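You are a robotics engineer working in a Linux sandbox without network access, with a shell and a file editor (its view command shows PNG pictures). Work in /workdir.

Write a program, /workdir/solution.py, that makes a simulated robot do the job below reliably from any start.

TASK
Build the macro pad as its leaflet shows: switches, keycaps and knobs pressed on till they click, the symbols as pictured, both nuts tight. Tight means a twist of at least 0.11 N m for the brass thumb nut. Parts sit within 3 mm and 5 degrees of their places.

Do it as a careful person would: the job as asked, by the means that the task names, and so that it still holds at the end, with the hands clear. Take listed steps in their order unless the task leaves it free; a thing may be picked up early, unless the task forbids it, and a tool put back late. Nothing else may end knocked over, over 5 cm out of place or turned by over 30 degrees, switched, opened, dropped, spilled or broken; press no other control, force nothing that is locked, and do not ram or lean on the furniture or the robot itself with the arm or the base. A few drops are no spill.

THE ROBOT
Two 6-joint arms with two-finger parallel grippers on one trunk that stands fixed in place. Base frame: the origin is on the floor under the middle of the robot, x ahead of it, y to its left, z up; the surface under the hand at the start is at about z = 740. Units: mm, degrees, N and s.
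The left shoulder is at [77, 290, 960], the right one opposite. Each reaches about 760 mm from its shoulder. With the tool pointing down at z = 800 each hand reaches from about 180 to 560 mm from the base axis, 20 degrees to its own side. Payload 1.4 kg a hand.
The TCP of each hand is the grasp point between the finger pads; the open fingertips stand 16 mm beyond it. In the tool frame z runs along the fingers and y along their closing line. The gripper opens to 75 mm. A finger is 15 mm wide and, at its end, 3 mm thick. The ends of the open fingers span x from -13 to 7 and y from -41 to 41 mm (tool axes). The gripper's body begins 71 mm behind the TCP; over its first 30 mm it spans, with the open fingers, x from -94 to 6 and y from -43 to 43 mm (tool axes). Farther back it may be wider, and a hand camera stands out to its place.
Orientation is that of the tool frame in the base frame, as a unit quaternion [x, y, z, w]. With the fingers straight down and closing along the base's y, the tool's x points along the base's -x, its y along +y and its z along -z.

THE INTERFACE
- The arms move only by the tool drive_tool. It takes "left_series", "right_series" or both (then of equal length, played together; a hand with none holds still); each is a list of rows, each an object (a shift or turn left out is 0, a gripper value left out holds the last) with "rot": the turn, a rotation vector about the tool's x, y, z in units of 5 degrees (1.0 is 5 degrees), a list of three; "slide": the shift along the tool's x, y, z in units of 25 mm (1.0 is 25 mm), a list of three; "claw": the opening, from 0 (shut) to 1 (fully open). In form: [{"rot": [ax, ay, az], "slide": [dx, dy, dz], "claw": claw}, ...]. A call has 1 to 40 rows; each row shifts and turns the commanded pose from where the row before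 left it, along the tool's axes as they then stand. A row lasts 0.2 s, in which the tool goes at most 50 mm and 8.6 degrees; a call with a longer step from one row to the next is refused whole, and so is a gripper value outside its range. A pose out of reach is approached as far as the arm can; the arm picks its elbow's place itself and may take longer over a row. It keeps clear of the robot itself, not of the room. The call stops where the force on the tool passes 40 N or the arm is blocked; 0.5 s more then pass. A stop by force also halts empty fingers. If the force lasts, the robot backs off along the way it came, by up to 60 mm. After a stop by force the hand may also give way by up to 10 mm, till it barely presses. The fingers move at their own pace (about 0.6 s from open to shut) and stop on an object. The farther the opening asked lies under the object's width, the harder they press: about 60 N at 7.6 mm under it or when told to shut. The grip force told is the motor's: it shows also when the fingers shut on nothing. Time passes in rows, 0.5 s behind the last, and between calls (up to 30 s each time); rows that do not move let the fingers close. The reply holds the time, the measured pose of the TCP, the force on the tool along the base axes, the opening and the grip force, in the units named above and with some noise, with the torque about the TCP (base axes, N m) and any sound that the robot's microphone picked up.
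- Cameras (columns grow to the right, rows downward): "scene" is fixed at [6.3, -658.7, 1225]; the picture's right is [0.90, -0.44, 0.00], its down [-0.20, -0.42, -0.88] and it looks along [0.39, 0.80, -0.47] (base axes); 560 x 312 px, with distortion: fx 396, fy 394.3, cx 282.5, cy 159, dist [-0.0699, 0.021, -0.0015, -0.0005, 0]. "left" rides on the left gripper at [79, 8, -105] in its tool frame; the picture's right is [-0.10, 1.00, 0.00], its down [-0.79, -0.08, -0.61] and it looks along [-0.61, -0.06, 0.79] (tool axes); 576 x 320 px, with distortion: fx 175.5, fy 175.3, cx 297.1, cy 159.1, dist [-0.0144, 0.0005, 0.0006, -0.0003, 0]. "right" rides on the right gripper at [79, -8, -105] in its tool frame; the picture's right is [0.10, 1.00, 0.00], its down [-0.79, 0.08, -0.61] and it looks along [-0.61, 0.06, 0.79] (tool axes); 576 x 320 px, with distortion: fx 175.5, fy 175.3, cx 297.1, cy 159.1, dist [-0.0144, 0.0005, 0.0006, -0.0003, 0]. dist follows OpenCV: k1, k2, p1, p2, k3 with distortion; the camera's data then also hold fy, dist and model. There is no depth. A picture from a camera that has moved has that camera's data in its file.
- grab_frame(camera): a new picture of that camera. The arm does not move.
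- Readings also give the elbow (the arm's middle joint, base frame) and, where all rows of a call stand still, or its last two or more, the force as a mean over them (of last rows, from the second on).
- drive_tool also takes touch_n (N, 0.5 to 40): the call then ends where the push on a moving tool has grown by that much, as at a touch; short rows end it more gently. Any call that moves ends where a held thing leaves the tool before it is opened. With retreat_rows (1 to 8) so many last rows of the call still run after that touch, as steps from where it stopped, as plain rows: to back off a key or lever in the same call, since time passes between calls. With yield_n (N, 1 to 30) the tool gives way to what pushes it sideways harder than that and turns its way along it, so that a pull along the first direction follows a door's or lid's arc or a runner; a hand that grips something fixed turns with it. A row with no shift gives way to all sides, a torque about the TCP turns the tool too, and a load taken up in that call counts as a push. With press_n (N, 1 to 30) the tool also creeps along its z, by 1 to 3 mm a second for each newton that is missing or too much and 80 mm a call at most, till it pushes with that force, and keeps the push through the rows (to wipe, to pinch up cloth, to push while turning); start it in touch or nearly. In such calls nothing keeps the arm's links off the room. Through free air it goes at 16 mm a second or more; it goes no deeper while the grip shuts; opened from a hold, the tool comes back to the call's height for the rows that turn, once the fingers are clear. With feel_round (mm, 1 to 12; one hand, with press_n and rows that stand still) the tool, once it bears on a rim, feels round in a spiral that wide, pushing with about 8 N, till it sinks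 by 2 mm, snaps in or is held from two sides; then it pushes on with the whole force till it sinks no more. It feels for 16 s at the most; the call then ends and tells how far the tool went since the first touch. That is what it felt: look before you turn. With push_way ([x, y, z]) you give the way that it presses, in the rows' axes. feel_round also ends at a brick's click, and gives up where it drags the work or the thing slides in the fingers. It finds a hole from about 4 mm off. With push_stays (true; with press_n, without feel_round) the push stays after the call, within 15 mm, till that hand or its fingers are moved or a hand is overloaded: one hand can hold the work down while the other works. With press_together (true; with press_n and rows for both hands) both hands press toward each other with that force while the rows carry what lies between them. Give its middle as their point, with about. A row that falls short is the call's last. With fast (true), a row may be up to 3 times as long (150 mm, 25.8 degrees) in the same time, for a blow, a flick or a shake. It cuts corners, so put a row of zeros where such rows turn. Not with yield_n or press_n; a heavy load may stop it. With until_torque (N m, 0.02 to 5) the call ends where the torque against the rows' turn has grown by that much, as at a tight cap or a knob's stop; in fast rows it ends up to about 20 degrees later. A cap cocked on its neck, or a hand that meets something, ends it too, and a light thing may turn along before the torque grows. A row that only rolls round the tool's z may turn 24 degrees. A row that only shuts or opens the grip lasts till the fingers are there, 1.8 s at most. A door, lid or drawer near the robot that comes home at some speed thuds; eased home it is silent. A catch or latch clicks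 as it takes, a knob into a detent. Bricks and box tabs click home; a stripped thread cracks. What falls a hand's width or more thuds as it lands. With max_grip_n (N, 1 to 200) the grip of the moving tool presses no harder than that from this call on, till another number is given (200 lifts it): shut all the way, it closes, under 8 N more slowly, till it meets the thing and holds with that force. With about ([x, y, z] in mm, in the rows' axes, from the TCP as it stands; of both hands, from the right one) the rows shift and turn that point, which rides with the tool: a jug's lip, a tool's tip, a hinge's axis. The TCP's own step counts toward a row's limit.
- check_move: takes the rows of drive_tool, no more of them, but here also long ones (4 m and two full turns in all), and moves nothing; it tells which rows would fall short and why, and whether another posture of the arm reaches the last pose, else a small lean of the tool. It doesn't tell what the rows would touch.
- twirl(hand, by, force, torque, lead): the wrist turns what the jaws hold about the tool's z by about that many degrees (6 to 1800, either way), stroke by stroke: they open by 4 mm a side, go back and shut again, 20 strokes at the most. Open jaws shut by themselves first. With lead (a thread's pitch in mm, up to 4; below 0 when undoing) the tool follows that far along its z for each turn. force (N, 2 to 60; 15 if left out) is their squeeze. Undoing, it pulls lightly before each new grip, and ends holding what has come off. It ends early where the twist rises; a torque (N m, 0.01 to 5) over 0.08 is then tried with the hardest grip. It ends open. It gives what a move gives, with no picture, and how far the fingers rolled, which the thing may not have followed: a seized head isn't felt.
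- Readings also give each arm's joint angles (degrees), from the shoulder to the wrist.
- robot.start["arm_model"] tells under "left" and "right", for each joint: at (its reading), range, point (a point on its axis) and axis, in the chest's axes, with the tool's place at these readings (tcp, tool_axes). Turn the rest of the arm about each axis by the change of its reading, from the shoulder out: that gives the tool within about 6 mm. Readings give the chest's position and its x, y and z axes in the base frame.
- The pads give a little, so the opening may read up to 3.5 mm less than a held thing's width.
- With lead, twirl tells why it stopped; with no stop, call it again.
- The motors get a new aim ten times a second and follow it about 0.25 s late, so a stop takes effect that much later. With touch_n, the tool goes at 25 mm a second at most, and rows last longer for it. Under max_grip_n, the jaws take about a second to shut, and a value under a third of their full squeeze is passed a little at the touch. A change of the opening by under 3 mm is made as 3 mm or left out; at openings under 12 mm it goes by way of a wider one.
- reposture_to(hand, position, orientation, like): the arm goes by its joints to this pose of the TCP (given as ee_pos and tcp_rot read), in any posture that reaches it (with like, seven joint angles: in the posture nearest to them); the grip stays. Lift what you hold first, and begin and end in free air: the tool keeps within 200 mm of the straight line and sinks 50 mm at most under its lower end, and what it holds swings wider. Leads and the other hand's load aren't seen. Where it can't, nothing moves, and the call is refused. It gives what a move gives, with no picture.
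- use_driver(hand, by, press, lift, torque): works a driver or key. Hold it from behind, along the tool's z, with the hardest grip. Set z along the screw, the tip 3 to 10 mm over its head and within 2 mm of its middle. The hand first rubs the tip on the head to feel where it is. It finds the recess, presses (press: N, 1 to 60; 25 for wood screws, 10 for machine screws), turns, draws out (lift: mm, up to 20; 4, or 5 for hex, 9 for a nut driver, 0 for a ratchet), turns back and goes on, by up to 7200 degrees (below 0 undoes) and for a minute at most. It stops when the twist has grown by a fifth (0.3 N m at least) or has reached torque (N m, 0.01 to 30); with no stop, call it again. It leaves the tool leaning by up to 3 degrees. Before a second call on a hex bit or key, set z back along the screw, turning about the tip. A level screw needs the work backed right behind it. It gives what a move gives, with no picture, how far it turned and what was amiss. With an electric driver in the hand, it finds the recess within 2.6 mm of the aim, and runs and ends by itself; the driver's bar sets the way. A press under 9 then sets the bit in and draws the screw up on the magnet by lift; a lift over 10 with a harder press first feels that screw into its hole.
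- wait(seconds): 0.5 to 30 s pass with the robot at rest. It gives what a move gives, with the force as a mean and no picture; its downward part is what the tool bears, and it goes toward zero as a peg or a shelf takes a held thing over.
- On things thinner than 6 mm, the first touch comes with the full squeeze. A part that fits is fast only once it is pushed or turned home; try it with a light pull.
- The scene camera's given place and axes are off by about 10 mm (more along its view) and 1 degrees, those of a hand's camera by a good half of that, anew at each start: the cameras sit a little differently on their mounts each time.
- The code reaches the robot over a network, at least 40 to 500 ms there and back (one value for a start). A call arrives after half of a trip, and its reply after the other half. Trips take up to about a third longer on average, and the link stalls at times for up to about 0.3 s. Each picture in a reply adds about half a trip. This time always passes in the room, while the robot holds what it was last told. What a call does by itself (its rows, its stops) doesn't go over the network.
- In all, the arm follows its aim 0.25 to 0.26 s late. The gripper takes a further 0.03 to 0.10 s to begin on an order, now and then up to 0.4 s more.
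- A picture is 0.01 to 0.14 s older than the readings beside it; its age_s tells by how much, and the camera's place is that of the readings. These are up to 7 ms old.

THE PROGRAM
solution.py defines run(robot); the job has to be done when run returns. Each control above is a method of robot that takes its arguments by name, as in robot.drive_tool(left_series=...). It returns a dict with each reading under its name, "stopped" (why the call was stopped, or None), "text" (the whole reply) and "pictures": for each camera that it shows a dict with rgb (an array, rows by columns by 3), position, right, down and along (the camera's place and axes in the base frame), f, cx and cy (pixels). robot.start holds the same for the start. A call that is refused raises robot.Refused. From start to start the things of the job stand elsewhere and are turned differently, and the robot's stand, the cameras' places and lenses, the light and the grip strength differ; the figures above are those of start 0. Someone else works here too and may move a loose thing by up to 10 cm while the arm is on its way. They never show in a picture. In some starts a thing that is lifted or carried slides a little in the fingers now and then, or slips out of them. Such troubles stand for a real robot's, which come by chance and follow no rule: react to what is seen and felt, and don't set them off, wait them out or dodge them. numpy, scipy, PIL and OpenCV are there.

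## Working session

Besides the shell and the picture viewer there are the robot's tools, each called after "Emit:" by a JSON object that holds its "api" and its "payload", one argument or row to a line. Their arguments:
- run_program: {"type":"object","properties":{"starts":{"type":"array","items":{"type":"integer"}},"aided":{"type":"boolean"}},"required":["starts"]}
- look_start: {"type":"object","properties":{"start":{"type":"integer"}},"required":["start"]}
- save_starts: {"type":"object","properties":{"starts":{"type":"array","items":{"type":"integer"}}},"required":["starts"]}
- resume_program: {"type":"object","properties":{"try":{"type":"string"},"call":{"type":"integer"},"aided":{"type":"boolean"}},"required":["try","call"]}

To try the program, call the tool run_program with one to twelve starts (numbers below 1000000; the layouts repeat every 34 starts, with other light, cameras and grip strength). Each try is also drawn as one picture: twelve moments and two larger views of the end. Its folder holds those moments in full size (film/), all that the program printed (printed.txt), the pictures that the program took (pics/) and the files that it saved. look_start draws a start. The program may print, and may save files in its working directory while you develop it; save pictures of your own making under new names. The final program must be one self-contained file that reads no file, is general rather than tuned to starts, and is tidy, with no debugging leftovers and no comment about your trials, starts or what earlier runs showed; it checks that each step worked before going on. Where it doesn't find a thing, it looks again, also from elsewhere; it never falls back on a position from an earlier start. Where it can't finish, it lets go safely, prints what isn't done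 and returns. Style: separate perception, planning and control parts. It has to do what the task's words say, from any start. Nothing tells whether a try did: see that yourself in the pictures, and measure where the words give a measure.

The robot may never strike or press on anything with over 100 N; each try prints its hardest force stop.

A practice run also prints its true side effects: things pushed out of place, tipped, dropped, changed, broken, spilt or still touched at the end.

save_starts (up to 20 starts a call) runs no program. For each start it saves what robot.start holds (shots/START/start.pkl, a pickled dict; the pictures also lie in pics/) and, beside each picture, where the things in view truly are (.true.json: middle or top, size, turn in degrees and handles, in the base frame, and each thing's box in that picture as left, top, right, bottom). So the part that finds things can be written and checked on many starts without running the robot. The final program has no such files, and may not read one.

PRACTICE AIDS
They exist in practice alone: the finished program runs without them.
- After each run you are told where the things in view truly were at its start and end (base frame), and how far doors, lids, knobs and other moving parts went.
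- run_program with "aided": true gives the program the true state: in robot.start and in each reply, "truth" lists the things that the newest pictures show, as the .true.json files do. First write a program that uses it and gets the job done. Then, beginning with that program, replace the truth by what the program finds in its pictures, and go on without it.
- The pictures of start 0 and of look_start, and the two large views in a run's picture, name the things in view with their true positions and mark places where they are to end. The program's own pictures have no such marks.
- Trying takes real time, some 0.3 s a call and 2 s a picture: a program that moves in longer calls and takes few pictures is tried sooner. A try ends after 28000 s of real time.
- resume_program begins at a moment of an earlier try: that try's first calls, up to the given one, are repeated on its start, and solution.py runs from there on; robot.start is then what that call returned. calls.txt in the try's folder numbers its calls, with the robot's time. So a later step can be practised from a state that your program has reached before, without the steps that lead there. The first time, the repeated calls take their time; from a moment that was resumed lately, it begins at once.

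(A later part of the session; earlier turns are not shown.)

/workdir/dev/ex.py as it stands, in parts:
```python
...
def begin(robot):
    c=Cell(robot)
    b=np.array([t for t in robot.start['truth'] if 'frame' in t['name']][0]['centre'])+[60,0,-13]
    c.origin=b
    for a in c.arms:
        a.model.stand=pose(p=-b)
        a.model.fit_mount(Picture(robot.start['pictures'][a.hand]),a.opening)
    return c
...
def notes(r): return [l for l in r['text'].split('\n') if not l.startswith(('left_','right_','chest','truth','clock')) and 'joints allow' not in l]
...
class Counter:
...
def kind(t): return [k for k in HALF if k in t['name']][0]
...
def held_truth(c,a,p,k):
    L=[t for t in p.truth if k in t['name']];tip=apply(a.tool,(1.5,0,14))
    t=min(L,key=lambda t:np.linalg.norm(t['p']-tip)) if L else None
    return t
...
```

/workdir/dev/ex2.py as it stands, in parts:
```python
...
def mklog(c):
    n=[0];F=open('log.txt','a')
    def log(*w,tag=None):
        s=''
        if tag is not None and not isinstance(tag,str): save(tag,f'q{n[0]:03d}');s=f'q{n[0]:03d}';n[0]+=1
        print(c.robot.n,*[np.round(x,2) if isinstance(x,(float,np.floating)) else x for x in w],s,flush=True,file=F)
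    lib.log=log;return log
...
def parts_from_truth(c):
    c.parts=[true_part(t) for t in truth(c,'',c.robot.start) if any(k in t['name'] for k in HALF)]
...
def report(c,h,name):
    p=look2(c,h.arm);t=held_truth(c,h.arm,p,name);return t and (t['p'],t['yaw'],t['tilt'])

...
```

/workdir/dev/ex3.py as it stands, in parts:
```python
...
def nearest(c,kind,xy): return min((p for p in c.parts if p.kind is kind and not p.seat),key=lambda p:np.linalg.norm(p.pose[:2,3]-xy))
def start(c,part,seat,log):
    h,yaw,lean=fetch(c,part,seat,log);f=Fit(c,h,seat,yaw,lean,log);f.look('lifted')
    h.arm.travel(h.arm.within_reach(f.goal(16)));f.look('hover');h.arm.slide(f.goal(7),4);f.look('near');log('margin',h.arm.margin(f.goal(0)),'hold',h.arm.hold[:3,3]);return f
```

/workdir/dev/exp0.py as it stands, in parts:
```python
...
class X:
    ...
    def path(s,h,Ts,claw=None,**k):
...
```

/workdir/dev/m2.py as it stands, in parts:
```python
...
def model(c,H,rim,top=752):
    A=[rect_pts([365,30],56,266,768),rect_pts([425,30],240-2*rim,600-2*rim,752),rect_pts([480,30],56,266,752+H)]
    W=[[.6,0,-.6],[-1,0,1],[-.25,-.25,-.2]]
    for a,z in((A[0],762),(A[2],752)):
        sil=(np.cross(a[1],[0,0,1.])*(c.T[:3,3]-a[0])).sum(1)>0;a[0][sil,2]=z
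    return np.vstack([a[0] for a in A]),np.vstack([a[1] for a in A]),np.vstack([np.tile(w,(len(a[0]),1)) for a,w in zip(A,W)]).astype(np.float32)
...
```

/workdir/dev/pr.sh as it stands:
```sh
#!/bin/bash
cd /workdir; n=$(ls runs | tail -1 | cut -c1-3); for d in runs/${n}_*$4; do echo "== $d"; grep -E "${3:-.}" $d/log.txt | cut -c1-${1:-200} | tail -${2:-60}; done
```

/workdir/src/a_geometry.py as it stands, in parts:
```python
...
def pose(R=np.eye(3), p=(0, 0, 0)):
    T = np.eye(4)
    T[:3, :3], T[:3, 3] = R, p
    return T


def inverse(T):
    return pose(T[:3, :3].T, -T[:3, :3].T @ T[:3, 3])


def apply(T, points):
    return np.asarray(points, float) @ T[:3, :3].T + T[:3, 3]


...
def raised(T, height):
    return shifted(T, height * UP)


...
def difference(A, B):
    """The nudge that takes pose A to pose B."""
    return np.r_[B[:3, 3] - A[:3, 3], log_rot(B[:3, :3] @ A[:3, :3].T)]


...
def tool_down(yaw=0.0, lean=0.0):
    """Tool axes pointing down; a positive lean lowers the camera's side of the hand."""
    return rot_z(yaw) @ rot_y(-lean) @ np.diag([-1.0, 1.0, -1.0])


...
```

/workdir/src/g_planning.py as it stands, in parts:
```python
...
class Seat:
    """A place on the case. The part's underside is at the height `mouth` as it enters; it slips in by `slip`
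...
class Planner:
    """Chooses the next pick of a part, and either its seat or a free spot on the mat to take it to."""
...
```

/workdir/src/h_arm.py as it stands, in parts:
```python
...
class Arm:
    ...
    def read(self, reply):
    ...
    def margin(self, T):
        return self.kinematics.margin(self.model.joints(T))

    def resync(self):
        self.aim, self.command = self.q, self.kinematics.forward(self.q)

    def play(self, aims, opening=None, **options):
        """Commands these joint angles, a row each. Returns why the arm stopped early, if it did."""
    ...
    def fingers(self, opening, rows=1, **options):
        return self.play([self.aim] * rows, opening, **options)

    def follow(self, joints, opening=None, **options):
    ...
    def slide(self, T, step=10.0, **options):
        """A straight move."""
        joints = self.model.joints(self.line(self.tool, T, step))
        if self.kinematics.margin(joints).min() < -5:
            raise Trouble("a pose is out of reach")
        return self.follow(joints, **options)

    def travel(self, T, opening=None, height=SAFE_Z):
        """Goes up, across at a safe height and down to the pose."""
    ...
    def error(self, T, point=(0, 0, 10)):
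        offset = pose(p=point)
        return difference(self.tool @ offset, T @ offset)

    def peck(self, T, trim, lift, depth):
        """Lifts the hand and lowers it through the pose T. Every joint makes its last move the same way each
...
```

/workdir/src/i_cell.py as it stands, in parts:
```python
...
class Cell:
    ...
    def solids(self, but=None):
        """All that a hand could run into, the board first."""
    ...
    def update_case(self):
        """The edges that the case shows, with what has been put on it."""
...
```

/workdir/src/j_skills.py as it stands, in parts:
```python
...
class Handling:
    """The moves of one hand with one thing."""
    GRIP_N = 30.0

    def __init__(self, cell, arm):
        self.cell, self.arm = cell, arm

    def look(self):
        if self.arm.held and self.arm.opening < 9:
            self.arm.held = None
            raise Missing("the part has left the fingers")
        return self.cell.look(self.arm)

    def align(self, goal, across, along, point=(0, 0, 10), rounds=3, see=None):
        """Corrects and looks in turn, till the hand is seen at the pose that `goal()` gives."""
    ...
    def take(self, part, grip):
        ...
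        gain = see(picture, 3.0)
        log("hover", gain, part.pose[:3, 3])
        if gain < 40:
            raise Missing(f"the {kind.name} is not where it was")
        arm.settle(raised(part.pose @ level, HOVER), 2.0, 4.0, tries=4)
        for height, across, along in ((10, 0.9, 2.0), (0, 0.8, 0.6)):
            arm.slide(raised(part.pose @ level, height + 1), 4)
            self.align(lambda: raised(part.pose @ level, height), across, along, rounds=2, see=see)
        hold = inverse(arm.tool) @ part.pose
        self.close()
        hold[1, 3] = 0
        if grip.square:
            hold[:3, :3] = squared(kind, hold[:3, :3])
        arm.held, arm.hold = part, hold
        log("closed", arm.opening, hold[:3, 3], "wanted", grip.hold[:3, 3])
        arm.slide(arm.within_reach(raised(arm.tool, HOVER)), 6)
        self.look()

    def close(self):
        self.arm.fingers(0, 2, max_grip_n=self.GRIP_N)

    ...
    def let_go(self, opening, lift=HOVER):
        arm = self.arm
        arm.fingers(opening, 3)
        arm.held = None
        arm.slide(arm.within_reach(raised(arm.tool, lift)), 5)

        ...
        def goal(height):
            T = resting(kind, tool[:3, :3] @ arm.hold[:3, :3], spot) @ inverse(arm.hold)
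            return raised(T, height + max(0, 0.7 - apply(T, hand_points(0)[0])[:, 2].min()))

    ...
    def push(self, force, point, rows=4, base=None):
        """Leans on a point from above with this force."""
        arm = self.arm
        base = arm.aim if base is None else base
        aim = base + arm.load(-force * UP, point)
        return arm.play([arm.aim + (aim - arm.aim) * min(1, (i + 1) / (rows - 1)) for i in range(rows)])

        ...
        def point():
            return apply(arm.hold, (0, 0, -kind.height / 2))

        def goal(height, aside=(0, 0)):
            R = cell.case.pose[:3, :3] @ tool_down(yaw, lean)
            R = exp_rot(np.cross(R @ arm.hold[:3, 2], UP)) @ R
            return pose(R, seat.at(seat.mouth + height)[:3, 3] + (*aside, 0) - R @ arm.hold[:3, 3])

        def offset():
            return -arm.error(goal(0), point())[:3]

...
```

Emit:
{"api": "run_program", "payload": {
  "starts": [22,4,29],
  "aided": true
}}

```text
start 22: the program ran to its end; ended at 339 s after 387 calls; force stops 0; side effects: none; picture: runs/028_start22/film.png
truly, at the start (base frame, mm): wooden top frame middle [365.0, 30.0, 765.0], turned -90.0 degrees; key switch middle [588.0, 254.0, 748.0], turned -147.0 degrees; key switch middle [306.0, 208.0, 760.0], turned 151.0 degrees; key switch middle [437.0, 236.0, 764.0], turned 134.0 degrees; key switch middle [397.0, 230.0, 760.0], turned -113.0 degrees; key switch middle [446.0, 378.0, 748.0], turned -138.0 degrees; brass thumb nut middle [267.0, 238.0, 747.0], turned 161.0 degrees; brass thumb nut middle [341.0, 316.0, 759.0], turned -147.0 degrees; white keycap middle [612.0, -206.0, 746.0], turned -179.0 degrees; green keycap middle [592.0, 38.0, 746.0], turned 49.0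 degrees; red keycap middle [267.0, -276.0, 746.0], turned 30.0 degrees; blue keycap middle [660.0, -238.0, 746.0], turned -36.0 degrees; yellow keycap middle [305.0, -324.0, 746.0], turned 60.0 degrees; encoder knob middle [293.0, 66.0, 748.0], turned 105.0 degrees; encoder knob middle [294.0, -224.0, 748.0], turned 104.0 degrees; macro pad board middle [425.0, 30.0, 751.0], turned -90.0 degrees
truly, at the end (base frame, mm): wooden top frame middle [365.0, 30.0, 765.0], turned -90.0 degrees; key switch middle [306.0, 208.0, 760.0], turned 151.0 degrees; key switch middle [457.0, 235.0, 760.0], turned 129.0 degrees; key switch middle [397.0, 230.0, 760.0], turned -113.0 degrees; brass thumb nut middle [267.0, 238.0, 747.0], turned 161.0 degrees; brass thumb nut middle [341.0, 316.0, 759.0], turned -147.0 degrees; white keycap middle [612.0, -206.0, 746.0], turned -179.0 degrees; green keycap middle [592.0, 39.0, 746.0], turned 46.0 degrees; red keycap middle [267.0, -276.0, 746.0], turned 30.0 degrees; blue keycap middle [660.0, -238.0, 746.0], turned -36.0 degrees; yellow keycap middle [305.0, -324.0, 746.0], turned 60.0 degrees; encoder knob middle [293.0, 66.0, 748.0], turned 105.0 degrees; encoder knob middle [294.0, -224.0, 748.0], turned 104.0 degrees; macro pad case middle [480.0, 30.0, 770.0], turned -90.0 degrees; macro pad leaflet middle [753.0, 49.0, 873.0], turned -83.0 degrees; macro pad board middle [425.0, 30.0, 751.0], turned -90.0 degrees

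start 4: the program ran to its end; ended at 144 s after 151 calls; force stops 0; side effects: none; picture: runs/028_start4/film.png
truly, at the start (base frame, mm): wooden top frame middle [415.0, -20.0, 765.0], turned -90.0 degrees; key switch middle [332.0, 190.0, 748.0], turned -179.0 degrees; key switch middle [587.0, -96.0, 760.0], turned 103.0 degrees; key switch middle [315.0, 237.0, 748.0], turned -43.0 degrees; key switch middle [533.0, 158.0, 760.0], turned -12.0 degrees; key switch middle [386.0, 298.0, 748.0], turned -44.0 degrees; brass thumb nut middle [343.0, 6.0, 747.0], turned -116.0 degrees; brass thumb nut middle [443.0, 194.0, 759.0], turned 77.0 degrees; white keycap middle [331.0, -144.0, 746.0], turned -58.0 degrees; green keycap middle [458.0, -219.0, 758.0], turned -111.0 degrees; red keycap middle [401.0, -273.0, 758.0], turned 6.0 degrees; blue keycap middle [682.0, -280.0, 746.0], turned 172.0 degrees; yellow keycap middle [398.0, -311.0, 758.0], turned -40.0 degrees; encoder knob middle [367.0, -228.0, 760.0], turned 178.0 degrees; encoder knob middle [565.0, -358.0, 748.0], turned -62.0 degrees; macro pad board middle [475.0, -20.0, 751.0], turned -90.0 degrees
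truly, at the end (base frame, mm): wooden top frame middle [415.0, -20.0, 765.0], turned -90.0 degrees; key switch middle [332.0, 190.0, 748.0], turned -179.0 degrees; key switch middle [587.0, -96.0, 760.0], turned 103.0 degrees; key switch middle [315.0, 237.0, 748.0], turned -43.0 degrees; key switch middle [531.0, 159.0, 760.0], turned -10.0 degrees; key switch middle [386.0, 298.0, 748.0], turned -44.0 degrees; brass thumb nut middle [343.0, 6.0, 747.0], turned -116.0 degrees; brass thumb nut middle [443.0, 194.0, 759.0], turned 77.0 degrees; white keycap middle [331.0, -144.0, 746.0], turned -58.0 degrees; green keycap middle [458.0, -219.0, 758.0], turned -111.0 degrees; red keycap middle [401.0, -273.0, 758.0], turned 6.0 degrees; blue keycap middle [682.0, -280.0, 746.0], turned 172.0 degrees; yellow keycap middle [398.0, -311.0, 758.0], turned -40.0 degrees; encoder knob middle [367.0, -228.0, 760.0], turned 178.0 degrees; encoder knob middle [565.0, -358.0, 748.0], turned -62.0 degrees; macro pad case middle [530.0, -20.0, 770.0], turned -90.0 degrees
Missing('the switch is not where it was')

start 29: the program ran to its end; ended at 445 s after 335 calls; force stops 0; side effects: none; picture: runs/028_start29/film.png
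truly, at the start (base frame, mm): wooden top frame middle [315.0, -20.0, 765.0], turned -90.0 degrees; key switch middle [533.0, -23.0, 748.0], turned -24.0 degrees; key switch middle [282.0, 264.0, 760.0], turned 175.0 degrees; key switch middle [540.0, 84.0, 748.0], turned -49.0 degrees; key switch middle [323.0, 186.0, 760.0], turned 26.0 degrees; key switch middle [370.0, 335.0, 748.0], turned -65.0 degrees; brass thumb nut middle [520.0, 23.0, 747.0], turned -118.0 degrees; brass thumb nut middle [535.0, 195.0, 747.0], turned -150.0 degrees; white keycap middle [541.0, -172.0, 746.0], turned -102.0 degrees; green keycap middle [475.0, -204.0, 758.0], turned -45.0 degrees; red keycap middle [208.0, -336.0, 746.0], turned 175.0 degrees; blue keycap middle [552.0, -258.0, 746.0], turned -128.0 degrees; yellow keycap middle [396.0, -314.0, 758.0], turned -158.0 degrees; encoder knob middle [257.0, -200.0, 760.0], turned -180.0 degrees; encoder knob middle [480.0, -356.0, 748.0], turned 165.0 degrees; macro pad case middle [430.0, -20.0, 770.0], turned -90.0 degrees
truly, at the end (base frame, mm): wooden top frame middle [315.0, -20.0, 765.0], turned -90.0 degrees; key switch middle [533.0, -23.0, 748.0], turned -24.0 degrees; key switch middle [282.0, 264.0, 760.0], turned 175.0 degrees; key switch middle [540.0, 84.0, 748.0], turned -49.0 degrees; key switch middle [342.0, 172.0, 760.0], turned 25.0 degrees; key switch middle [370.0, 335.0, 748.0], turned -65.0 degrees; brass thumb nut middle [520.0, 23.0, 747.0], turned -118.0 degrees; brass thumb nut middle [535.0, 195.0, 747.0], turned -150.0 degrees; white keycap middle [541.0, -172.0, 746.0], turned -102.0 degrees; green keycap middle [473.0, -205.0, 758.0], turned -48.0 degrees; red keycap middle [208.0,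 -336.0, 746.0], turned 175.0 degrees; blue keycap middle [552.0, -258.0, 746.0], turned -128.0 degrees; yellow keycap middle [396.0, -314.0, 758.0], turned -158.0 degrees; encoder knob middle [257.0, -200.0, 760.0], turned -180.0 degrees; encoder knob middle [480.0, -356.0, 748.0], turned 165.0 degrees; macro pad case middle [430.0, -20.0, 770.0], turned -90.0 degrees
```

```bash
cd /workdir; dev/pr.sh 170 44 'lean|lifted|Error|Missing'
```

```text
== runs/028_start22
21 (30,) lean -25.0 before [-0.34 -0.23 12.39  0.   12.  ] moved [ 0.59 -0.14 -1.03] closed [ 0.41  0.41 11.83  2.   12.  ] 
28    lifted [ 0.42  0.35 11.3   2.  ] 14.7 
53 (5, 30) lean -25.0 before [-1.1   1.47 13.53  0.   12.  ] moved [-0.9  -0.16  0.37] closed [-0.88  0.06 12.9   3.   13.  ] 
60    lifted [-0.78  0.1  13.16  3.  ] 14.6 
94 (12,) lean -25.0 before [ 0.38  0.46 12.44  0.   12.  ] moved [-0.11  0.01  0.12] closed [ 0.44  0.42 12.51  0.   12.  ] 
101    lifted [ 0.31  0.02 12.22  0.  ] 15.0 
129 (5, 15) lean -25.0 before [-0.86 -0.   13.36  0.   12.  ] moved [-0.18  0.33  0.56] closed [-0.7  -0.19 12.93  1.   13.  ] 
136    lifted [-0.68 -0.38 13.3   1.  ] 14.9 
163 (2, 30) lean -12.0 before [ 0.77 -0.64 11.32 28.   10.  ] moved [1.37 0.72 1.15] closed [ 2.13  0.17 10.97 34.   12.  ] 
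170    lifted [ 1.96  0.15 11.16 34.  ] 14.6 
193 (30,) lean -12.0 before [-0.82  0.88 10.85 26.   10.  ] moved [ 1.85 -0.57  2.25] closed [-1.22  0.   11.05 17.   12.  ] 
200    lifted [-0.48 -0.2  11.08 16.33] 14.6 
221 (5, 30) lean -12.0 before [ 0.5   1.29 12.9   0.    8.  ] moved [0.13 0.73 0.09] closed [ 1.03 -0.57 12.09  2.    9.  ] 
228    lifted [ 0.8   0.32 12.31  1.33] 14.7 
259 (30,) lean 30.0 before [ 2.01  1.3  13.47  0.   -6.  ] moved [0.13 0.01 0.23] closed [ 1.79 -0.14 12.67  0.   -5.  ] 
266    lifted [ 1.76  0.25 13.24  0.  ] 17.0 
305 (5, 30) lean 30.0 before [ 3.83 -1.56 13.04  0.   -6.  ] moved [-0.95  0.81 -0.54] closed [ 2.88  0.39 12.03  0.   -6.  ] 
312    lifted [ 2.44  0.5  13.02  0.33] 17.0 
343 (12,) lean 30.0 before [ 2.41 -0.05 15.48  0.   -6.  ] moved [-0.09  0.04 -0.28] closed [ 1.98 -0.16 14.71  1.   -5.  ] 
350    lifted [ 2.03  0.35 15.31  1.  ] 17.4 
376 (5, 15) lean 30.0 before [ 3.32 -0.4  13.48  0.   -6.  ] moved [ 0.66 -0.11  1.24] closed [ 4.99  0.11 13.91  0.   -6.  ] 
383    lifted [ 4.21  0.36 13.9   0.33] 17.3 
== runs/028_start29
21 (30,) lean -25.0 before [-0.8  -0.11 13.67  0.    8.  ] moved [-1.69  0.49 -1.52] closed [-0.44 -0.23 10.3   4.   10.  ] 
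28    lifted [-0.83 -0.39 10.69  4.  ] 14.7 
54 (5, 30) lean -25.0 before [-1.63  0.32 12.68  0.    8.  ] moved [ 0.01 -0.1  -0.01] closed [-1.79 -0.2  11.61  3.    9.  ] 
61    lifted [-1.09 -0.4  11.6   3.  ] 14.7 
81 (12,) lean -12.0 before [ 0.51 -0.31 13.12  0.    8.  ] moved [-0.22 -0.43 -0.  ] closed [ 0.7  -0.4  12.13  2.    9.  ] 
88    lifted [ 1.   -0.59 11.9   2.  ] 14.9 
103 (5, 15) lean -12.0 before [-0.4   0.23 12.82  0.    8.  ] moved [-0.42 -0.23 -0.56] closed [ 0.06 -0.53 12.33  1.    8.  ] 
110    lifted [-0.29 -0.31 11.9   1.33] 14.9 
133 (2, 30) lean -12.0 before [ 1.18  0.72 13.32  0.    8.  ] moved [ 0.11  0.39 -0.16] closed [ 1.11 -0.56 12.34  3.    9.  ] 
140    lifted [ 1.49 -0.34 12.22  3.  ] 14.7 
158 (30,) lean -12.0 before [ 0.95 -0.16 13.35  0.    8.  ] moved [0.03 0.86 0.28] closed [ 0.51 -0.52 12.57  1.    9.  ] 
165    lifted [ 0.75 -0.28 12.43  1.  ] 14.5 
187 (5, 30) lean -12.0 before [ 1.01  0.44 12.78  0.    8.  ] moved [-0.66  0.09  0.86] closed [-0.09 -0.57 12.26  2.    9.  ] 
194    lifted [ 0.26 -0.61 11.87  2.  ] 14.7 
237 (30,) lean 0.0 before [-0.17  2.45 13.12  0.    6.  ] moved [ 0.28 -0.35 -0.91] closed [ 0.58  1.81 11.38  4.    7.  ] 
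244    lifted [-0.01  1.56 11.7   4.33] 17.2 
269 (5, 30) lean 0.0 before [ 0.85  0.93 13.25  0.    6.  ] moved [0.26 1.16 0.53] closed [ 1.42  1.05 11.68  4.    8.  ] 
276    lifted [ 2.11  1.   12.31  4.  ] 17.2 
296 (12,) lean 0.0 before [ 2.26 -0.06 13.33  0.    6.  ] moved [0.97 0.06 0.38] closed [ 2.93  0.14 14.02  0.    6.  ] 
303    lifted [ 2.46 -0.03 13.7   0.  ] 17.0 
324 (5, 15) lean 0.0 before [ 1.57 -0.26 13.19  0.    6.  ] moved [-3.31 -0.89 -2.64] closed [-0.07  0.41  9.59  4.    7.  ] 
331    lifted [0.22 0.81 9.45 4.  ] 17.6 
== runs/028_start4
26 (30,) lean 10.0 before [ 3.65 -0.42 12.35  0.    8.  ] moved [-1.82  1.1   0.02] closed [ 1.99 -0.38 10.85  4.   10.  ] 
33    lifted [ 2.06  0.03 11.38  4.  ] 14.6 
51 (5, 30) lean 10.0 before [ 3.2  -1.11 12.94  0.    8.  ] moved [-2.28  0.62 -3.17] closed [ 0.33 -0.17  9.    6.    9.  ] 
58    lifted [0.65 0.25 9.2  6.  ] 14.6 
77 (12,) lean 10.0 before [ 3.08 -0.18 13.36  0.    8.  ] moved [-1.51  0.55 -3.31] closed [ 1.26  0.02 10.49  0.    8.  ] 
84    lifted [ 1.51 -0.11 10.47  0.  ] 14.9 
107 (5, 15) lean 10.0 before [ 3.14 -0.19 13.37  0.    8.  ] moved [ 2.4  -0.82  2.67] closed [ 4.3   0.25 13.11  1.   10.  ] 
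114    lifted [ 4.45  0.04 13.01  1.  ] 14.9 
138 (2, 30) lean 10.0 before [ 1.51 -0.18 11.29 24.   10.  ] moved [-0.91 -0.3  -2.43] closed [-0.95 -0.33  9.28 22.   10.  ] 
145    lifted [-1.15  0.07  9.25 22.33] 14.6 
    raise Missing(f"the {kind.name} is not where it was")
lib.Missing: the switch is not where it was
```

```bash
cd /workdir; cat > solution.py <<'E'
import sys; sys.path.insert(0,'/workdir/dev')
from ex3 import *
@guarded
def run(robot):
    robot=Counter(robot);c=begin(robot);log=mklog(c);parts_from_truth(c)
    part=nearest(c,SWITCH,(0,150));g=Planner(c.arms,c.solids(part),part,Seat(c.case,SWITCH,SOCKETS_Y[1],0,4,-5)).grips[0];a=g.arm
    T=raised(g.tool,35);a.travel(T,30);log('margin',a.margin(T));S=a.hand+'_series'
    def test(name,f):
        X=[]
        for k in range(3):
            a.slide(raised(T,10),4);a.slide(T,4)
            for i in range(3):
                A=a.tool;a.read(f(3*k+i));X.append(difference(A,a.tool)[:3])
        log(name,' '.join(str(x.round(1)) for x in X))
    test('empty',lambda i:robot.drive_tool(**{S:[{}]*2}))
    test('claw',lambda i:robot.drive_tool(**{S:[{'claw':.2+.2*(i%2)}]*2}))
    test('claw1',lambda i:robot.drive_tool(**{S:[{'claw':.2+.2*(i%2)}]}))
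    test('clawn',lambda i:robot.drive_tool(**{S:[{'claw':.2+.2*(i%2)}]*2},max_grip_n=12))
    test('tiny',lambda i:robot.drive_tool(**{S:[{'rot':[1e-9,0,0]}]*2}))
    test('wait',lambda i:robot.wait(seconds=1))
    def f(i): a.fingers(15+15*(i%2),2);return a.reply
    test('fingers',f)
    log(a.reply['text'])
E
```

```text
(no output)
```

Emit:
{"api": "run_program", "payload": {
  "starts": [4],
  "aided": true
}}

```text
start 4: the program ran to its end; ended at 140 s after 106 calls; force stops 0; side effects: none; picture: runs/029_start4/film.png
truly, at the start (base frame, mm): wooden top frame middle [415.0, -20.0, 765.0], turned -90.0 degrees; key switch middle [332.0, 190.0, 748.0], turned -179.0 degrees; key switch middle [587.0, -96.0, 760.0], turned 103.0 degrees; key switch middle [315.0, 237.0, 748.0], turned -43.0 degrees; key switch middle [533.0, 158.0, 760.0], turned -12.0 degrees; key switch middle [386.0, 298.0, 748.0], turned -44.0 degrees; brass thumb nut middle [343.0, 6.0, 747.0], turned -116.0 degrees; brass thumb nut middle [443.0, 194.0, 759.0], turned 77.0 degrees; white keycap middle [331.0, -144.0, 746.0], turned -58.0 degrees; green keycap middle [458.0, -219.0, 758.0], turned -111.0 degrees; red keycap middle [401.0, -273.0, 758.0], turned 6.0 degrees; blue keycap middle [682.0, -280.0, 746.0], turned 172.0 degrees; yellow keycap middle [398.0, -311.0, 758.0], turned -40.0 degrees; encoder knob middle [367.0, -228.0, 760.0], turned 178.0 degrees; encoder knob middle [565.0, -358.0, 748.0], turned -62.0 degrees; macro pad board middle [475.0, -20.0, 751.0], turned -90.0 degrees
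truly, at the end (base frame, mm): wooden top frame middle [415.0, -20.0, 765.0], turned -90.0 degrees; key switch middle [332.0, 190.0, 748.0], turned -179.0 degrees; key switch middle [587.0, -96.0, 760.0], turned 103.0 degrees; key switch middle [315.0, 237.0, 748.0], turned -43.0 degrees; key switch middle [533.0, 158.0, 760.0], turned -12.0 degrees; key switch middle [386.0, 298.0, 748.0], turned -44.0 degrees; brass thumb nut middle [343.0, 6.0, 747.0], turned -116.0 degrees; brass thumb nut middle [443.0, 194.0, 759.0], turned 77.0 degrees; white keycap middle [331.0, -144.0, 746.0], turned -58.0 degrees; green keycap middle [458.0, -219.0, 758.0], turned -111.0 degrees; red keycap middle [401.0, -273.0, 758.0], turned 6.0 degrees; blue keycap middle [682.0, -280.0, 746.0], turned 172.0 degrees; yellow keycap middle [398.0, -311.0, 758.0], turned -40.0 degrees; encoder knob middle [367.0, -228.0, 760.0], turned 178.0 degrees; encoder knob middle [565.0, -358.0, 748.0], turned -62.0 degrees; macro pad case middle [530.0, -20.0, 770.0], turned -90.0 degrees
```

```bash
cd /workdir; dev/pr.sh 250 44 | grep -v truth
```

```text
== runs/029_start4
1 margin 30.33 
16 empty [-0.1 -0.  -0. ] [-0.   0.  -0.1] [-0.1 -0.  -0.1] [-0.2 -0.1 -0.6] [-0.1 -0.  -0.1] [-0.1 -0.  -0.1] [-0.1 -0.  -0. ] [ 0.   0.1 -0. ] [0. 0. 0.] 
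31 claw [-1.   1.1  0.3] [0.3 0.4 0.1] [-0.8 -0.8 -1.9] [-0.5  1.2 -1.4] [0.3 0.7 0. ] [0.1 0.3 0.3] [-0.9  0.8 -0. ] [-0.2 -0.8  0.1] [ 1.8  0.1 -0.8] 
46 claw1 [-0.2  0.1 -0.2] [-0.   0.  -0.1] [0. 0. 0.] [ 0.5  0.8 -0.5] [-1.2 -0.5 -1.2] [0.1 0.3 0. ] [0.  0.1 0.1] [ 0.   0.1 -0. ] [-0.1  0.  -0. ] 
61 clawn [-0.1 -0.1  0.1] [-0.1 -0.4 -0.1] [ 0.   0.3 -0.1] [ 0.  -0.5  0.4] [ 0.4 -0.4  0.2] [0.1 0.  0. ] [ 0.6 -1.1  0.6] [-0.  -0.4  0. ] [0.1 0.5 0.1] 
76 tiny [ 0.   0.1 -0. ] [0. 0. 0.] [-0.   0.  -0.1] [-0.1 -0.  -0. ] [ 0.  -0.   0.1] [-0.  0.  0.] [-0.3 -0.2 -0.4] [-0.  0. -0.] [-0.1  0.1 -0. ] 
91 wait [ 0.1  0.1 -0.1] [0. 0. 0.] [ 0.1 -0.1  0. ] [-0.   0.   0.1] [-0.  0. -0.] [0. 0. 0.] [-0.9 -0.7 -1.1] [-0.1  0.1 -0.1] [-0.   0.  -0.1] 
106 fingers [-0.3 -0.7  0.1] [-0.2 -0.8 -0.1] [-0.3  0.8 -1.6] [-0.3  0.5 -0.3] [-0.3  1.   0.4] [-0.6 -1.2 -0. ] [ 0.1 -0.8 -0.7] [-0.1 -0.2 -0.1] [-0.8  0.6 -0.1] 
106 clock: 140.2
left_ee_pos: [526.6, 162.3, 822.1]
left_tcp_rot: [0.103, 0.991, -0.008, 0.083]
left_contact_force: [-4.6, 1.7, 0.2]
left_mean force: [-2.74, 0.77, 0.17]
left_wrist_torque: [-0.01, -0.01, 0.01]
left_opening: 13.8
left_grip_force: 0.0
left_joint angles: [16.4, 56.7, 0.0, 55.9, 57.9, 90.9, 4.4]
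left_elbow: [291.1, 232.0, 1104.8]
right_ee_pos: [239.8, -488.0, 972.0]
right_tcp_rot: [0.003, 1.0, -0.005, 0.0]
right_contact_force: [0.0, 0.4, -0.1]
right_mean force: [0.0, 0.0, -0.06]
right_wrist_torque: [0.01, -0.03, 0.0]
right_opening: 75.1
right_grip_force: 0.1
right_joint angles: [-39.8, 4.0, 0.0, 102.2, 73.3, 90.5, -39.5]
right_elbow: [90.0, -324.9, 1223.3]
left joints allow a turn about the tool's z of: [120.0, -110.0]
chest position: [0.1, 0.1, 959.9]
chest axes: [[1.0, 0.0, 0.0], [0.0, 1.0, 0.0], [0.0, 0.0, 1.0]] 
```

```bash
cd /workdir; python3 - <<'E'
s=open('src/h_arm.py').read()
s=s.replace('''        return self.play([self.aim] * rows, opening, **options)
''','''        """Works the fingers, with every joint resting in the middle of its friction."""
        return self.play([self.q + self.band.mean(0)] * rows, opening, **options)
''')
open('src/h_arm.py','w').write(s)
s=open('src/j_skills.py').read()
s=s.replace("GRIP_N = 30.0","GRIP_N = 13.0")
s=s.replace('''        hold = inverse(arm.tool) @ part.pose
        self.close()
''','''        before = arm.tool
        self.close()
        log("moved", difference(before, arm.tool)[:3])
        hold = inverse(arm.tool) @ part.pose
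''')
open('src/j_skills.py','w').write(s)
E
cat >> dev/ex3.py <<'E'
def true_off(f,p):
    t=held_truth(f.c,f.arm,p,f.kind.name)
    return np.r_[apply(inverse(p.pose@inverse(f.arm.model.mount)),t['p']),t['tilt']] if t else None
def pecks(f,asides,lift,depth,inside=None,trim=None):
    arm=f.arm;trim=np.zeros(6) if trim is None else trim
    for i,aside in enumerate(asides):
        arm.peck(f.goal(0,aside),trim,lift,depth);p=f.look('peck');e=f.offset()
        step=arm.error(f.goal(0,aside));step[2]=0
        f.log('peck',np.array(aside),e[:3],'Fz',arm.force[2],'true hold',true_off(f,p),arm.heard or '')
        if inside is not None and e[2]<inside: return trim
        if e[2]>-1.5: trim+=step*max(.3,1/(1+i*.7))
    return trim
def ramp(h,point,forces,log,name):
    arm=h.arm;base=arm.q+arm.band.mean(0);arm.heard=[]
    for F in forces:
        h.push(F,point,4,base);log('push',F,apply(arm.tool,(1.5,0,16)),'Fz',arm.force,arm.opening,arm.heard or '',report(h.cell,h,name))
        if arm.heard: break
    arm.play([arm.aim+(base-arm.aim)*k for k in (.5,1)])
    return bool(arm.heard)
def top_press(f,height,forces):
    arm,h=f.arm,f.h;R=f.c.case.pose[:3,:3]@tool_down(f.yaw,f.lean);tip=np.array([1.5+5.5*np.sign(f.lean),0,16])
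    G=lambda d:pose(R,apply(f.c.case.pose,(0,f.seat.y,height+d))-R@tip)
    arm.fingers(0,2,max_grip_n=10);arm.slide(G(4),4);h.align(lambda:G(3),.8,1.5,tip,2);arm.slide(G(-2),2)
    ok=ramp(h,apply(arm.tool,tip),forces,f.log,f.kind.name);arm.slide(G(30),5);return ok
E
cat > solution.py <<'E'
import sys; sys.path.insert(0,'/workdir/dev')
from ex3 import *
@guarded
def run(robot):
    robot=Counter(robot);c=begin(robot);log=mklog(c);parts_from_truth(c);S=int(os.getcwd().split('start')[-1]);rng=np.random.default_rng(S)
    grid=[(6,0),(4,0),(3,0),(2,0),(1,0),(0,0),(-1,0),(-2,0),(-3,0),(0,3),(0,2),(0,1),(0,0),(0,-1),(0,-2),(0,-3)]
    if S in (22,4):
        seat=Seat(c.case,SWITCH,SOCKETS_Y[1],0,4,-5);part=nearest(c,SWITCH,(0,150));f=start(c,part,seat,log)
        pecks(f,[(3,0)]+[(0,0)]*4+list(rng.normal(0,.7,(12,2))),6,4,-2.6)
        f.h.let_go(24,22);log(report(c,f.h,'switch'));top_press(f,12,(4,7,10,13,16));part.seat=seat;c.update_case()
        seat=Seat(c.case,KEYCAPS[1],SOCKETS_Y[1],11,2,7);f=start(c,nearest(c,KEYCAPS[1],(0,0)),seat,log)
    elif S in (29,21):
        seat=Seat(c.case,NUT,STUDS_Y[0],18,2,6);f=start(c,nearest(c,NUT,(0,150)),seat,log)
    else:
        seat=Seat(c.case,KNOB,SHAFTS_Y[0],18,2,6);f=start(c,nearest(c,KNOB,(0,-150)),seat,log)
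    trim=pecks(f,grid,6,6)
    pecks(f,[(0,0)]*2,6,6,None,trim)
    if f.kind is NUT:
        r=robot.twirl(hand=f.arm.hand,by=720,force=15,torque=.14,lead=.8);f.arm.read(r);f.arm.resync();log(notes(r),f.offset(),report(c,f.h,'nut'))
    else:
        f.arm.fingers(0,1,max_grip_n=40);ramp(f.h,apply(f.arm.tool,f.point()),(3,6,9,12,16,20,25),log,f.kind.name)
    f.h.let_go(30,60);pickle.dump(f.D,open('held.pk','wb'))
E
```

```text
(no output)
```

Emit:
{"api": "run_program", "payload": {
  "starts": [22,4,29,15],
  "aided": true
}}

```text
start 22: the program ran to its end; ended at 199 s after 166 calls; force stops 0; side effects: none; picture: runs/030_start22/film.png
truly, at the start (base frame, mm): wooden top frame middle [365.0, 30.0, 765.0], turned -90.0 degrees; key switch middle [588.0, 254.0, 748.0], turned -147.0 degrees; key switch middle [306.0, 208.0, 760.0], turned 151.0 degrees; key switch middle [437.0, 236.0, 764.0], turned 134.0 degrees; key switch middle [397.0, 230.0, 760.0], turned -113.0 degrees; key switch middle [446.0, 378.0, 748.0], turned -138.0 degrees; brass thumb nut middle [267.0, 238.0, 747.0], turned 161.0 degrees; brass thumb nut middle [341.0, 316.0, 759.0], turned -147.0 degrees; white keycap middle [612.0, -206.0, 746.0], turned -179.0 degrees; green keycap middle [592.0, 38.0, 746.0], turned 49.0 degrees; red keycap middle [267.0, -276.0, 746.0], turned 30.0 degrees; blue keycap middle [660.0, -238.0, 746.0], turned -36.0 degrees; yellow keycap middle [305.0, -324.0, 746.0], turned 60.0 degrees; encoder knob middle [293.0, 66.0, 748.0], turned 105.0 degrees; encoder knob middle [294.0, -224.0, 748.0], turned 104.0 degrees; macro pad board middle [425.0, 30.0, 751.0], turned -90.0 degrees
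truly, at the end (base frame, mm): wooden top frame middle [365.0, 30.0, 765.0], turned -90.0 degrees; key switch middle [588.0, 254.0, 748.0], turned -147.0 degrees; key switch middle [306.0, 208.0, 760.0], turned 151.0 degrees; key switch middle [486.0, 93.0, 774.0], turned -1.0 degrees; key switch middle [397.0, 230.0, 760.0], turned -113.0 degrees; brass thumb nut middle [267.0, 238.0, 747.0], turned 161.0 degrees; brass thumb nut middle [341.0, 316.0, 759.0], turned -147.0 degrees; white keycap middle [612.0, -206.0, 746.0], turned -179.0 degrees; green keycap middle [486.0, 93.0, 785.0], turned -92.0 degrees; red keycap middle [267.0, -276.0, 746.0], turned 30.0 degrees; blue keycap middle [660.0, -238.0, 746.0], turned -36.0 degrees; yellow keycap middle [305.0, -324.0, 746.0], turned 60.0 degrees; encoder knob middle [293.0, 66.0, 748.0], turned 105.0 degrees; encoder knob middle [294.0, -224.0, 748.0], turned 104.0 degrees; macro pad case middle [484.0, 30.0, 770.0], turned -92.0 degrees; macro pad board middle [425.0, 30.0, 751.0], turned -90.0 degrees

start 4: the program ran to its end; ended at 211 s after 177 calls; force stops 0; side effects: none; picture: runs/030_start4/film.png
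truly, at the start (base frame, mm): wooden top frame middle [415.0, -20.0, 765.0], turned -90.0 degrees; key switch middle [332.0, 190.0, 748.0], turned -179.0 degrees; key switch middle [587.0, -96.0, 760.0], turned 103.0 degrees; key switch middle [315.0, 237.0, 748.0], turned -43.0 degrees; key switch middle [533.0, 158.0, 760.0], turned -12.0 degrees; key switch middle [386.0, 298.0, 748.0], turned -44.0 degrees; brass thumb nut middle [343.0, 6.0, 747.0], turned -116.0 degrees; brass thumb nut middle [443.0, 194.0, 759.0], turned 77.0 degrees; white keycap middle [331.0, -144.0, 746.0], turned -58.0 degrees; green keycap middle [458.0, -219.0, 758.0], turned -111.0 degrees; red keycap middle [401.0, -273.0, 758.0], turned 6.0 degrees; blue keycap middle [682.0, -280.0, 746.0], turned 172.0 degrees; yellow keycap middle [398.0, -311.0, 758.0], turned -40.0 degrees; encoder knob middle [367.0, -228.0, 760.0], turned 178.0 degrees; encoder knob middle [565.0, -358.0, 748.0], turned -62.0 degrees; macro pad board middle [475.0, -20.0, 751.0], turned -90.0 degrees
truly, at the end (base frame, mm): wooden top frame middle [416.0, -20.0, 765.0], turned -90.0 degrees; key switch middle [332.0, 190.0, 748.0], turned -179.0 degrees; key switch middle [587.0, -96.0, 760.0], turned 103.0 degrees; key switch middle [315.0, 237.0, 748.0], turned -43.0 degrees; key switch middle [530.0, 43.0, 775.0], turned -91.0 degrees; key switch middle [386.0, 298.0, 748.0], turned -44.0 degrees; brass thumb nut middle [343.0, 6.0, 747.0], turned -116.0 degrees; brass thumb nut middle [443.0, 194.0, 759.0], turned 77.0 degrees; white keycap middle [331.0, -144.0, 746.0], turned -58.0 degrees; green keycap middle [530.0, 23.0, 777.0], turned 169.0 degrees; red keycap middle [401.0, -273.0,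 758.0], turned 6.0 degrees; blue keycap middle [682.0, -280.0, 746.0], turned 172.0 degrees; yellow keycap middle [398.0, -311.0, 758.0], turned -40.0 degrees; encoder knob middle [367.0, -228.0, 760.0], turned 178.0 degrees; encoder knob middle [565.0, -358.0, 748.0], turned -62.0 degrees; macro pad case middle [530.0, -20.0, 770.0], turned -90.0 degrees

start 29: the program ran to its end; ended at 130 s after 70 calls; force stops 0; side effects: none; picture: runs/030_start29/film.png
truly, at the start (base frame, mm): wooden top frame middle [315.0, -20.0, 765.0], turned -90.0 degrees; key switch middle [533.0, -23.0, 748.0], turned -24.0 degrees; key switch middle [282.0, 264.0, 760.0], turned 175.0 degrees; key switch middle [540.0, 84.0, 748.0], turned -49.0 degrees; key switch middle [323.0, 186.0, 760.0], turned 26.0 degrees; key switch middle [370.0, 335.0, 748.0], turned -65.0 degrees; brass thumb nut middle [520.0, 23.0, 747.0], turned -118.0 degrees; brass thumb nut middle [535.0, 195.0, 747.0], turned -150.0 degrees; white keycap middle [541.0, -172.0, 746.0], turned -102.0 degrees; green keycap middle [475.0, -204.0, 758.0], turned -45.0 degrees; red keycap middle [208.0, -336.0, 746.0], turned 175.0 degrees; blue keycap middle [552.0, -258.0, 746.0], turned -128.0 degrees; yellow keycap middle [396.0, -314.0, 758.0], turned -158.0 degrees; encoder knob middle [257.0, -200.0, 760.0], turned -180.0 degrees; encoder knob middle [480.0, -356.0, 748.0], turned 165.0 degrees; macro pad case middle [430.0, -20.0, 770.0], turned -90.0 degrees
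truly, at the end (base frame, mm): wooden top frame middle [315.0, -20.0, 765.0], turned -90.0 degrees; key switch middle [533.0, -23.0, 748.0], turned -24.0 degrees; key switch middle [282.0, 264.0, 760.0], turned 175.0 degrees; key switch middle [540.0, 84.0, 748.0], turned -49.0 degrees; key switch middle [323.0, 186.0, 760.0], turned 26.0 degrees; key switch middle [370.0, 335.0, 748.0], turned -65.0 degrees; brass thumb nut middle [520.0, 23.0, 747.0], turned -118.0 degrees; brass thumb nut middle [421.0, 91.0, 780.0], turned 127.0 degrees; white keycap middle [541.0, -172.0, 746.0], turned -102.0 degrees; green keycap middle [475.0, -204.0, 758.0], turned -45.0 degrees; red keycap middle [208.0, -336.0, 746.0], turned 175.0 degrees; blue keycap middle [552.0, -258.0, 746.0], turned -128.0 degrees; yellow keycap middle [396.0, -314.0, 758.0], turned -159.0 degrees; encoder knob middle [257.0, -200.0, 760.0], turned 180.0 degrees; encoder knob middle [480.0, -356.0, 748.0], turned 165.0 degrees; macro pad board middle [375.0, -20.0, 751.0], turned -90.0 degrees

start 15: the program ran to its end; ended at 108 s after 81 calls; force stops 0; side effects: none; picture: runs/030_start15/film.png
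truly, at the start (base frame, mm): wooden top frame middle [315.0, 80.0, 765.0], turned -90.0 degrees; key switch middle [320.0, 399.0, 748.0], turned 142.0 degrees; key switch middle [404.0, 344.0, 760.0], turned 123.0 degrees; key switch middle [530.0, 238.0, 748.0], turned -75.0 degrees; key switch middle [491.0, 66.0, 760.0], turned 129.0 degrees; key switch middle [367.0, 113.0, 760.0], turned 142.0 degrees; brass thumb nut middle [349.0, 439.0, 747.0], turned -158.0 degrees; brass thumb nut middle [356.0, 397.0, 747.0], turned -143.0 degrees; white keycap middle [546.0, 113.0, 746.0], turned 25.0 degrees; green keycap middle [535.0, -32.0, 746.0], turned 80.0 degrees; red keycap middle [270.0, -171.0, 758.0], turned -40.0 degrees; blue keycap middle [624.0, -170.0, 746.0], turned -89.0 degrees; yellow keycap middle [492.0, -132.0, 758.0], turned -117.0 degrees; encoder knob middle [236.0, -94.0, 748.0], turned -166.0 degrees; encoder knob middle [389.0, -162.0, 760.0], turned -45.0 degrees; macro pad board middle [375.0, 80.0, 751.0], turned -90.0 degrees
truly, at the end (base frame, mm): wooden top frame middle [315.0, 80.0, 765.0], turned -90.0 degrees; key switch middle [320.0, 399.0, 748.0], turned 142.0 degrees; key switch middle [404.0, 344.0, 760.0], turned 123.0 degrees; key switch middle [530.0, 238.0, 748.0], turned -75.0 degrees; key switch middle [491.0, 66.0, 760.0], turned 129.0 degrees; key switch middle [367.0, 113.0, 760.0], turned 142.0 degrees; brass thumb nut middle [349.0, 439.0, 747.0], turned -158.0 degrees; brass thumb nut middle [356.0, 397.0, 747.0], turned -143.0 degrees; white keycap middle [546.0, 113.0, 746.0], turned 25.0 degrees; green keycap middle [535.0, -32.0, 746.0], turned 80.0 degrees; red keycap middle [270.0, -171.0, 758.0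], turned -40.0 degrees; blue keycap middle [624.0, -170.0, 746.0], turned -89.0 degrees; yellow keycap middle [492.0, -132.0, 758.0], turned -117.0 degrees; encoder knob middle [236.0, -94.0, 748.0], turned -166.0 degrees; encoder knob middle [455.0, 13.0, 780.0], turned 102.0 degrees; macro pad case middle [430.0, 80.0, 770.0], turned -90.0 degrees
```

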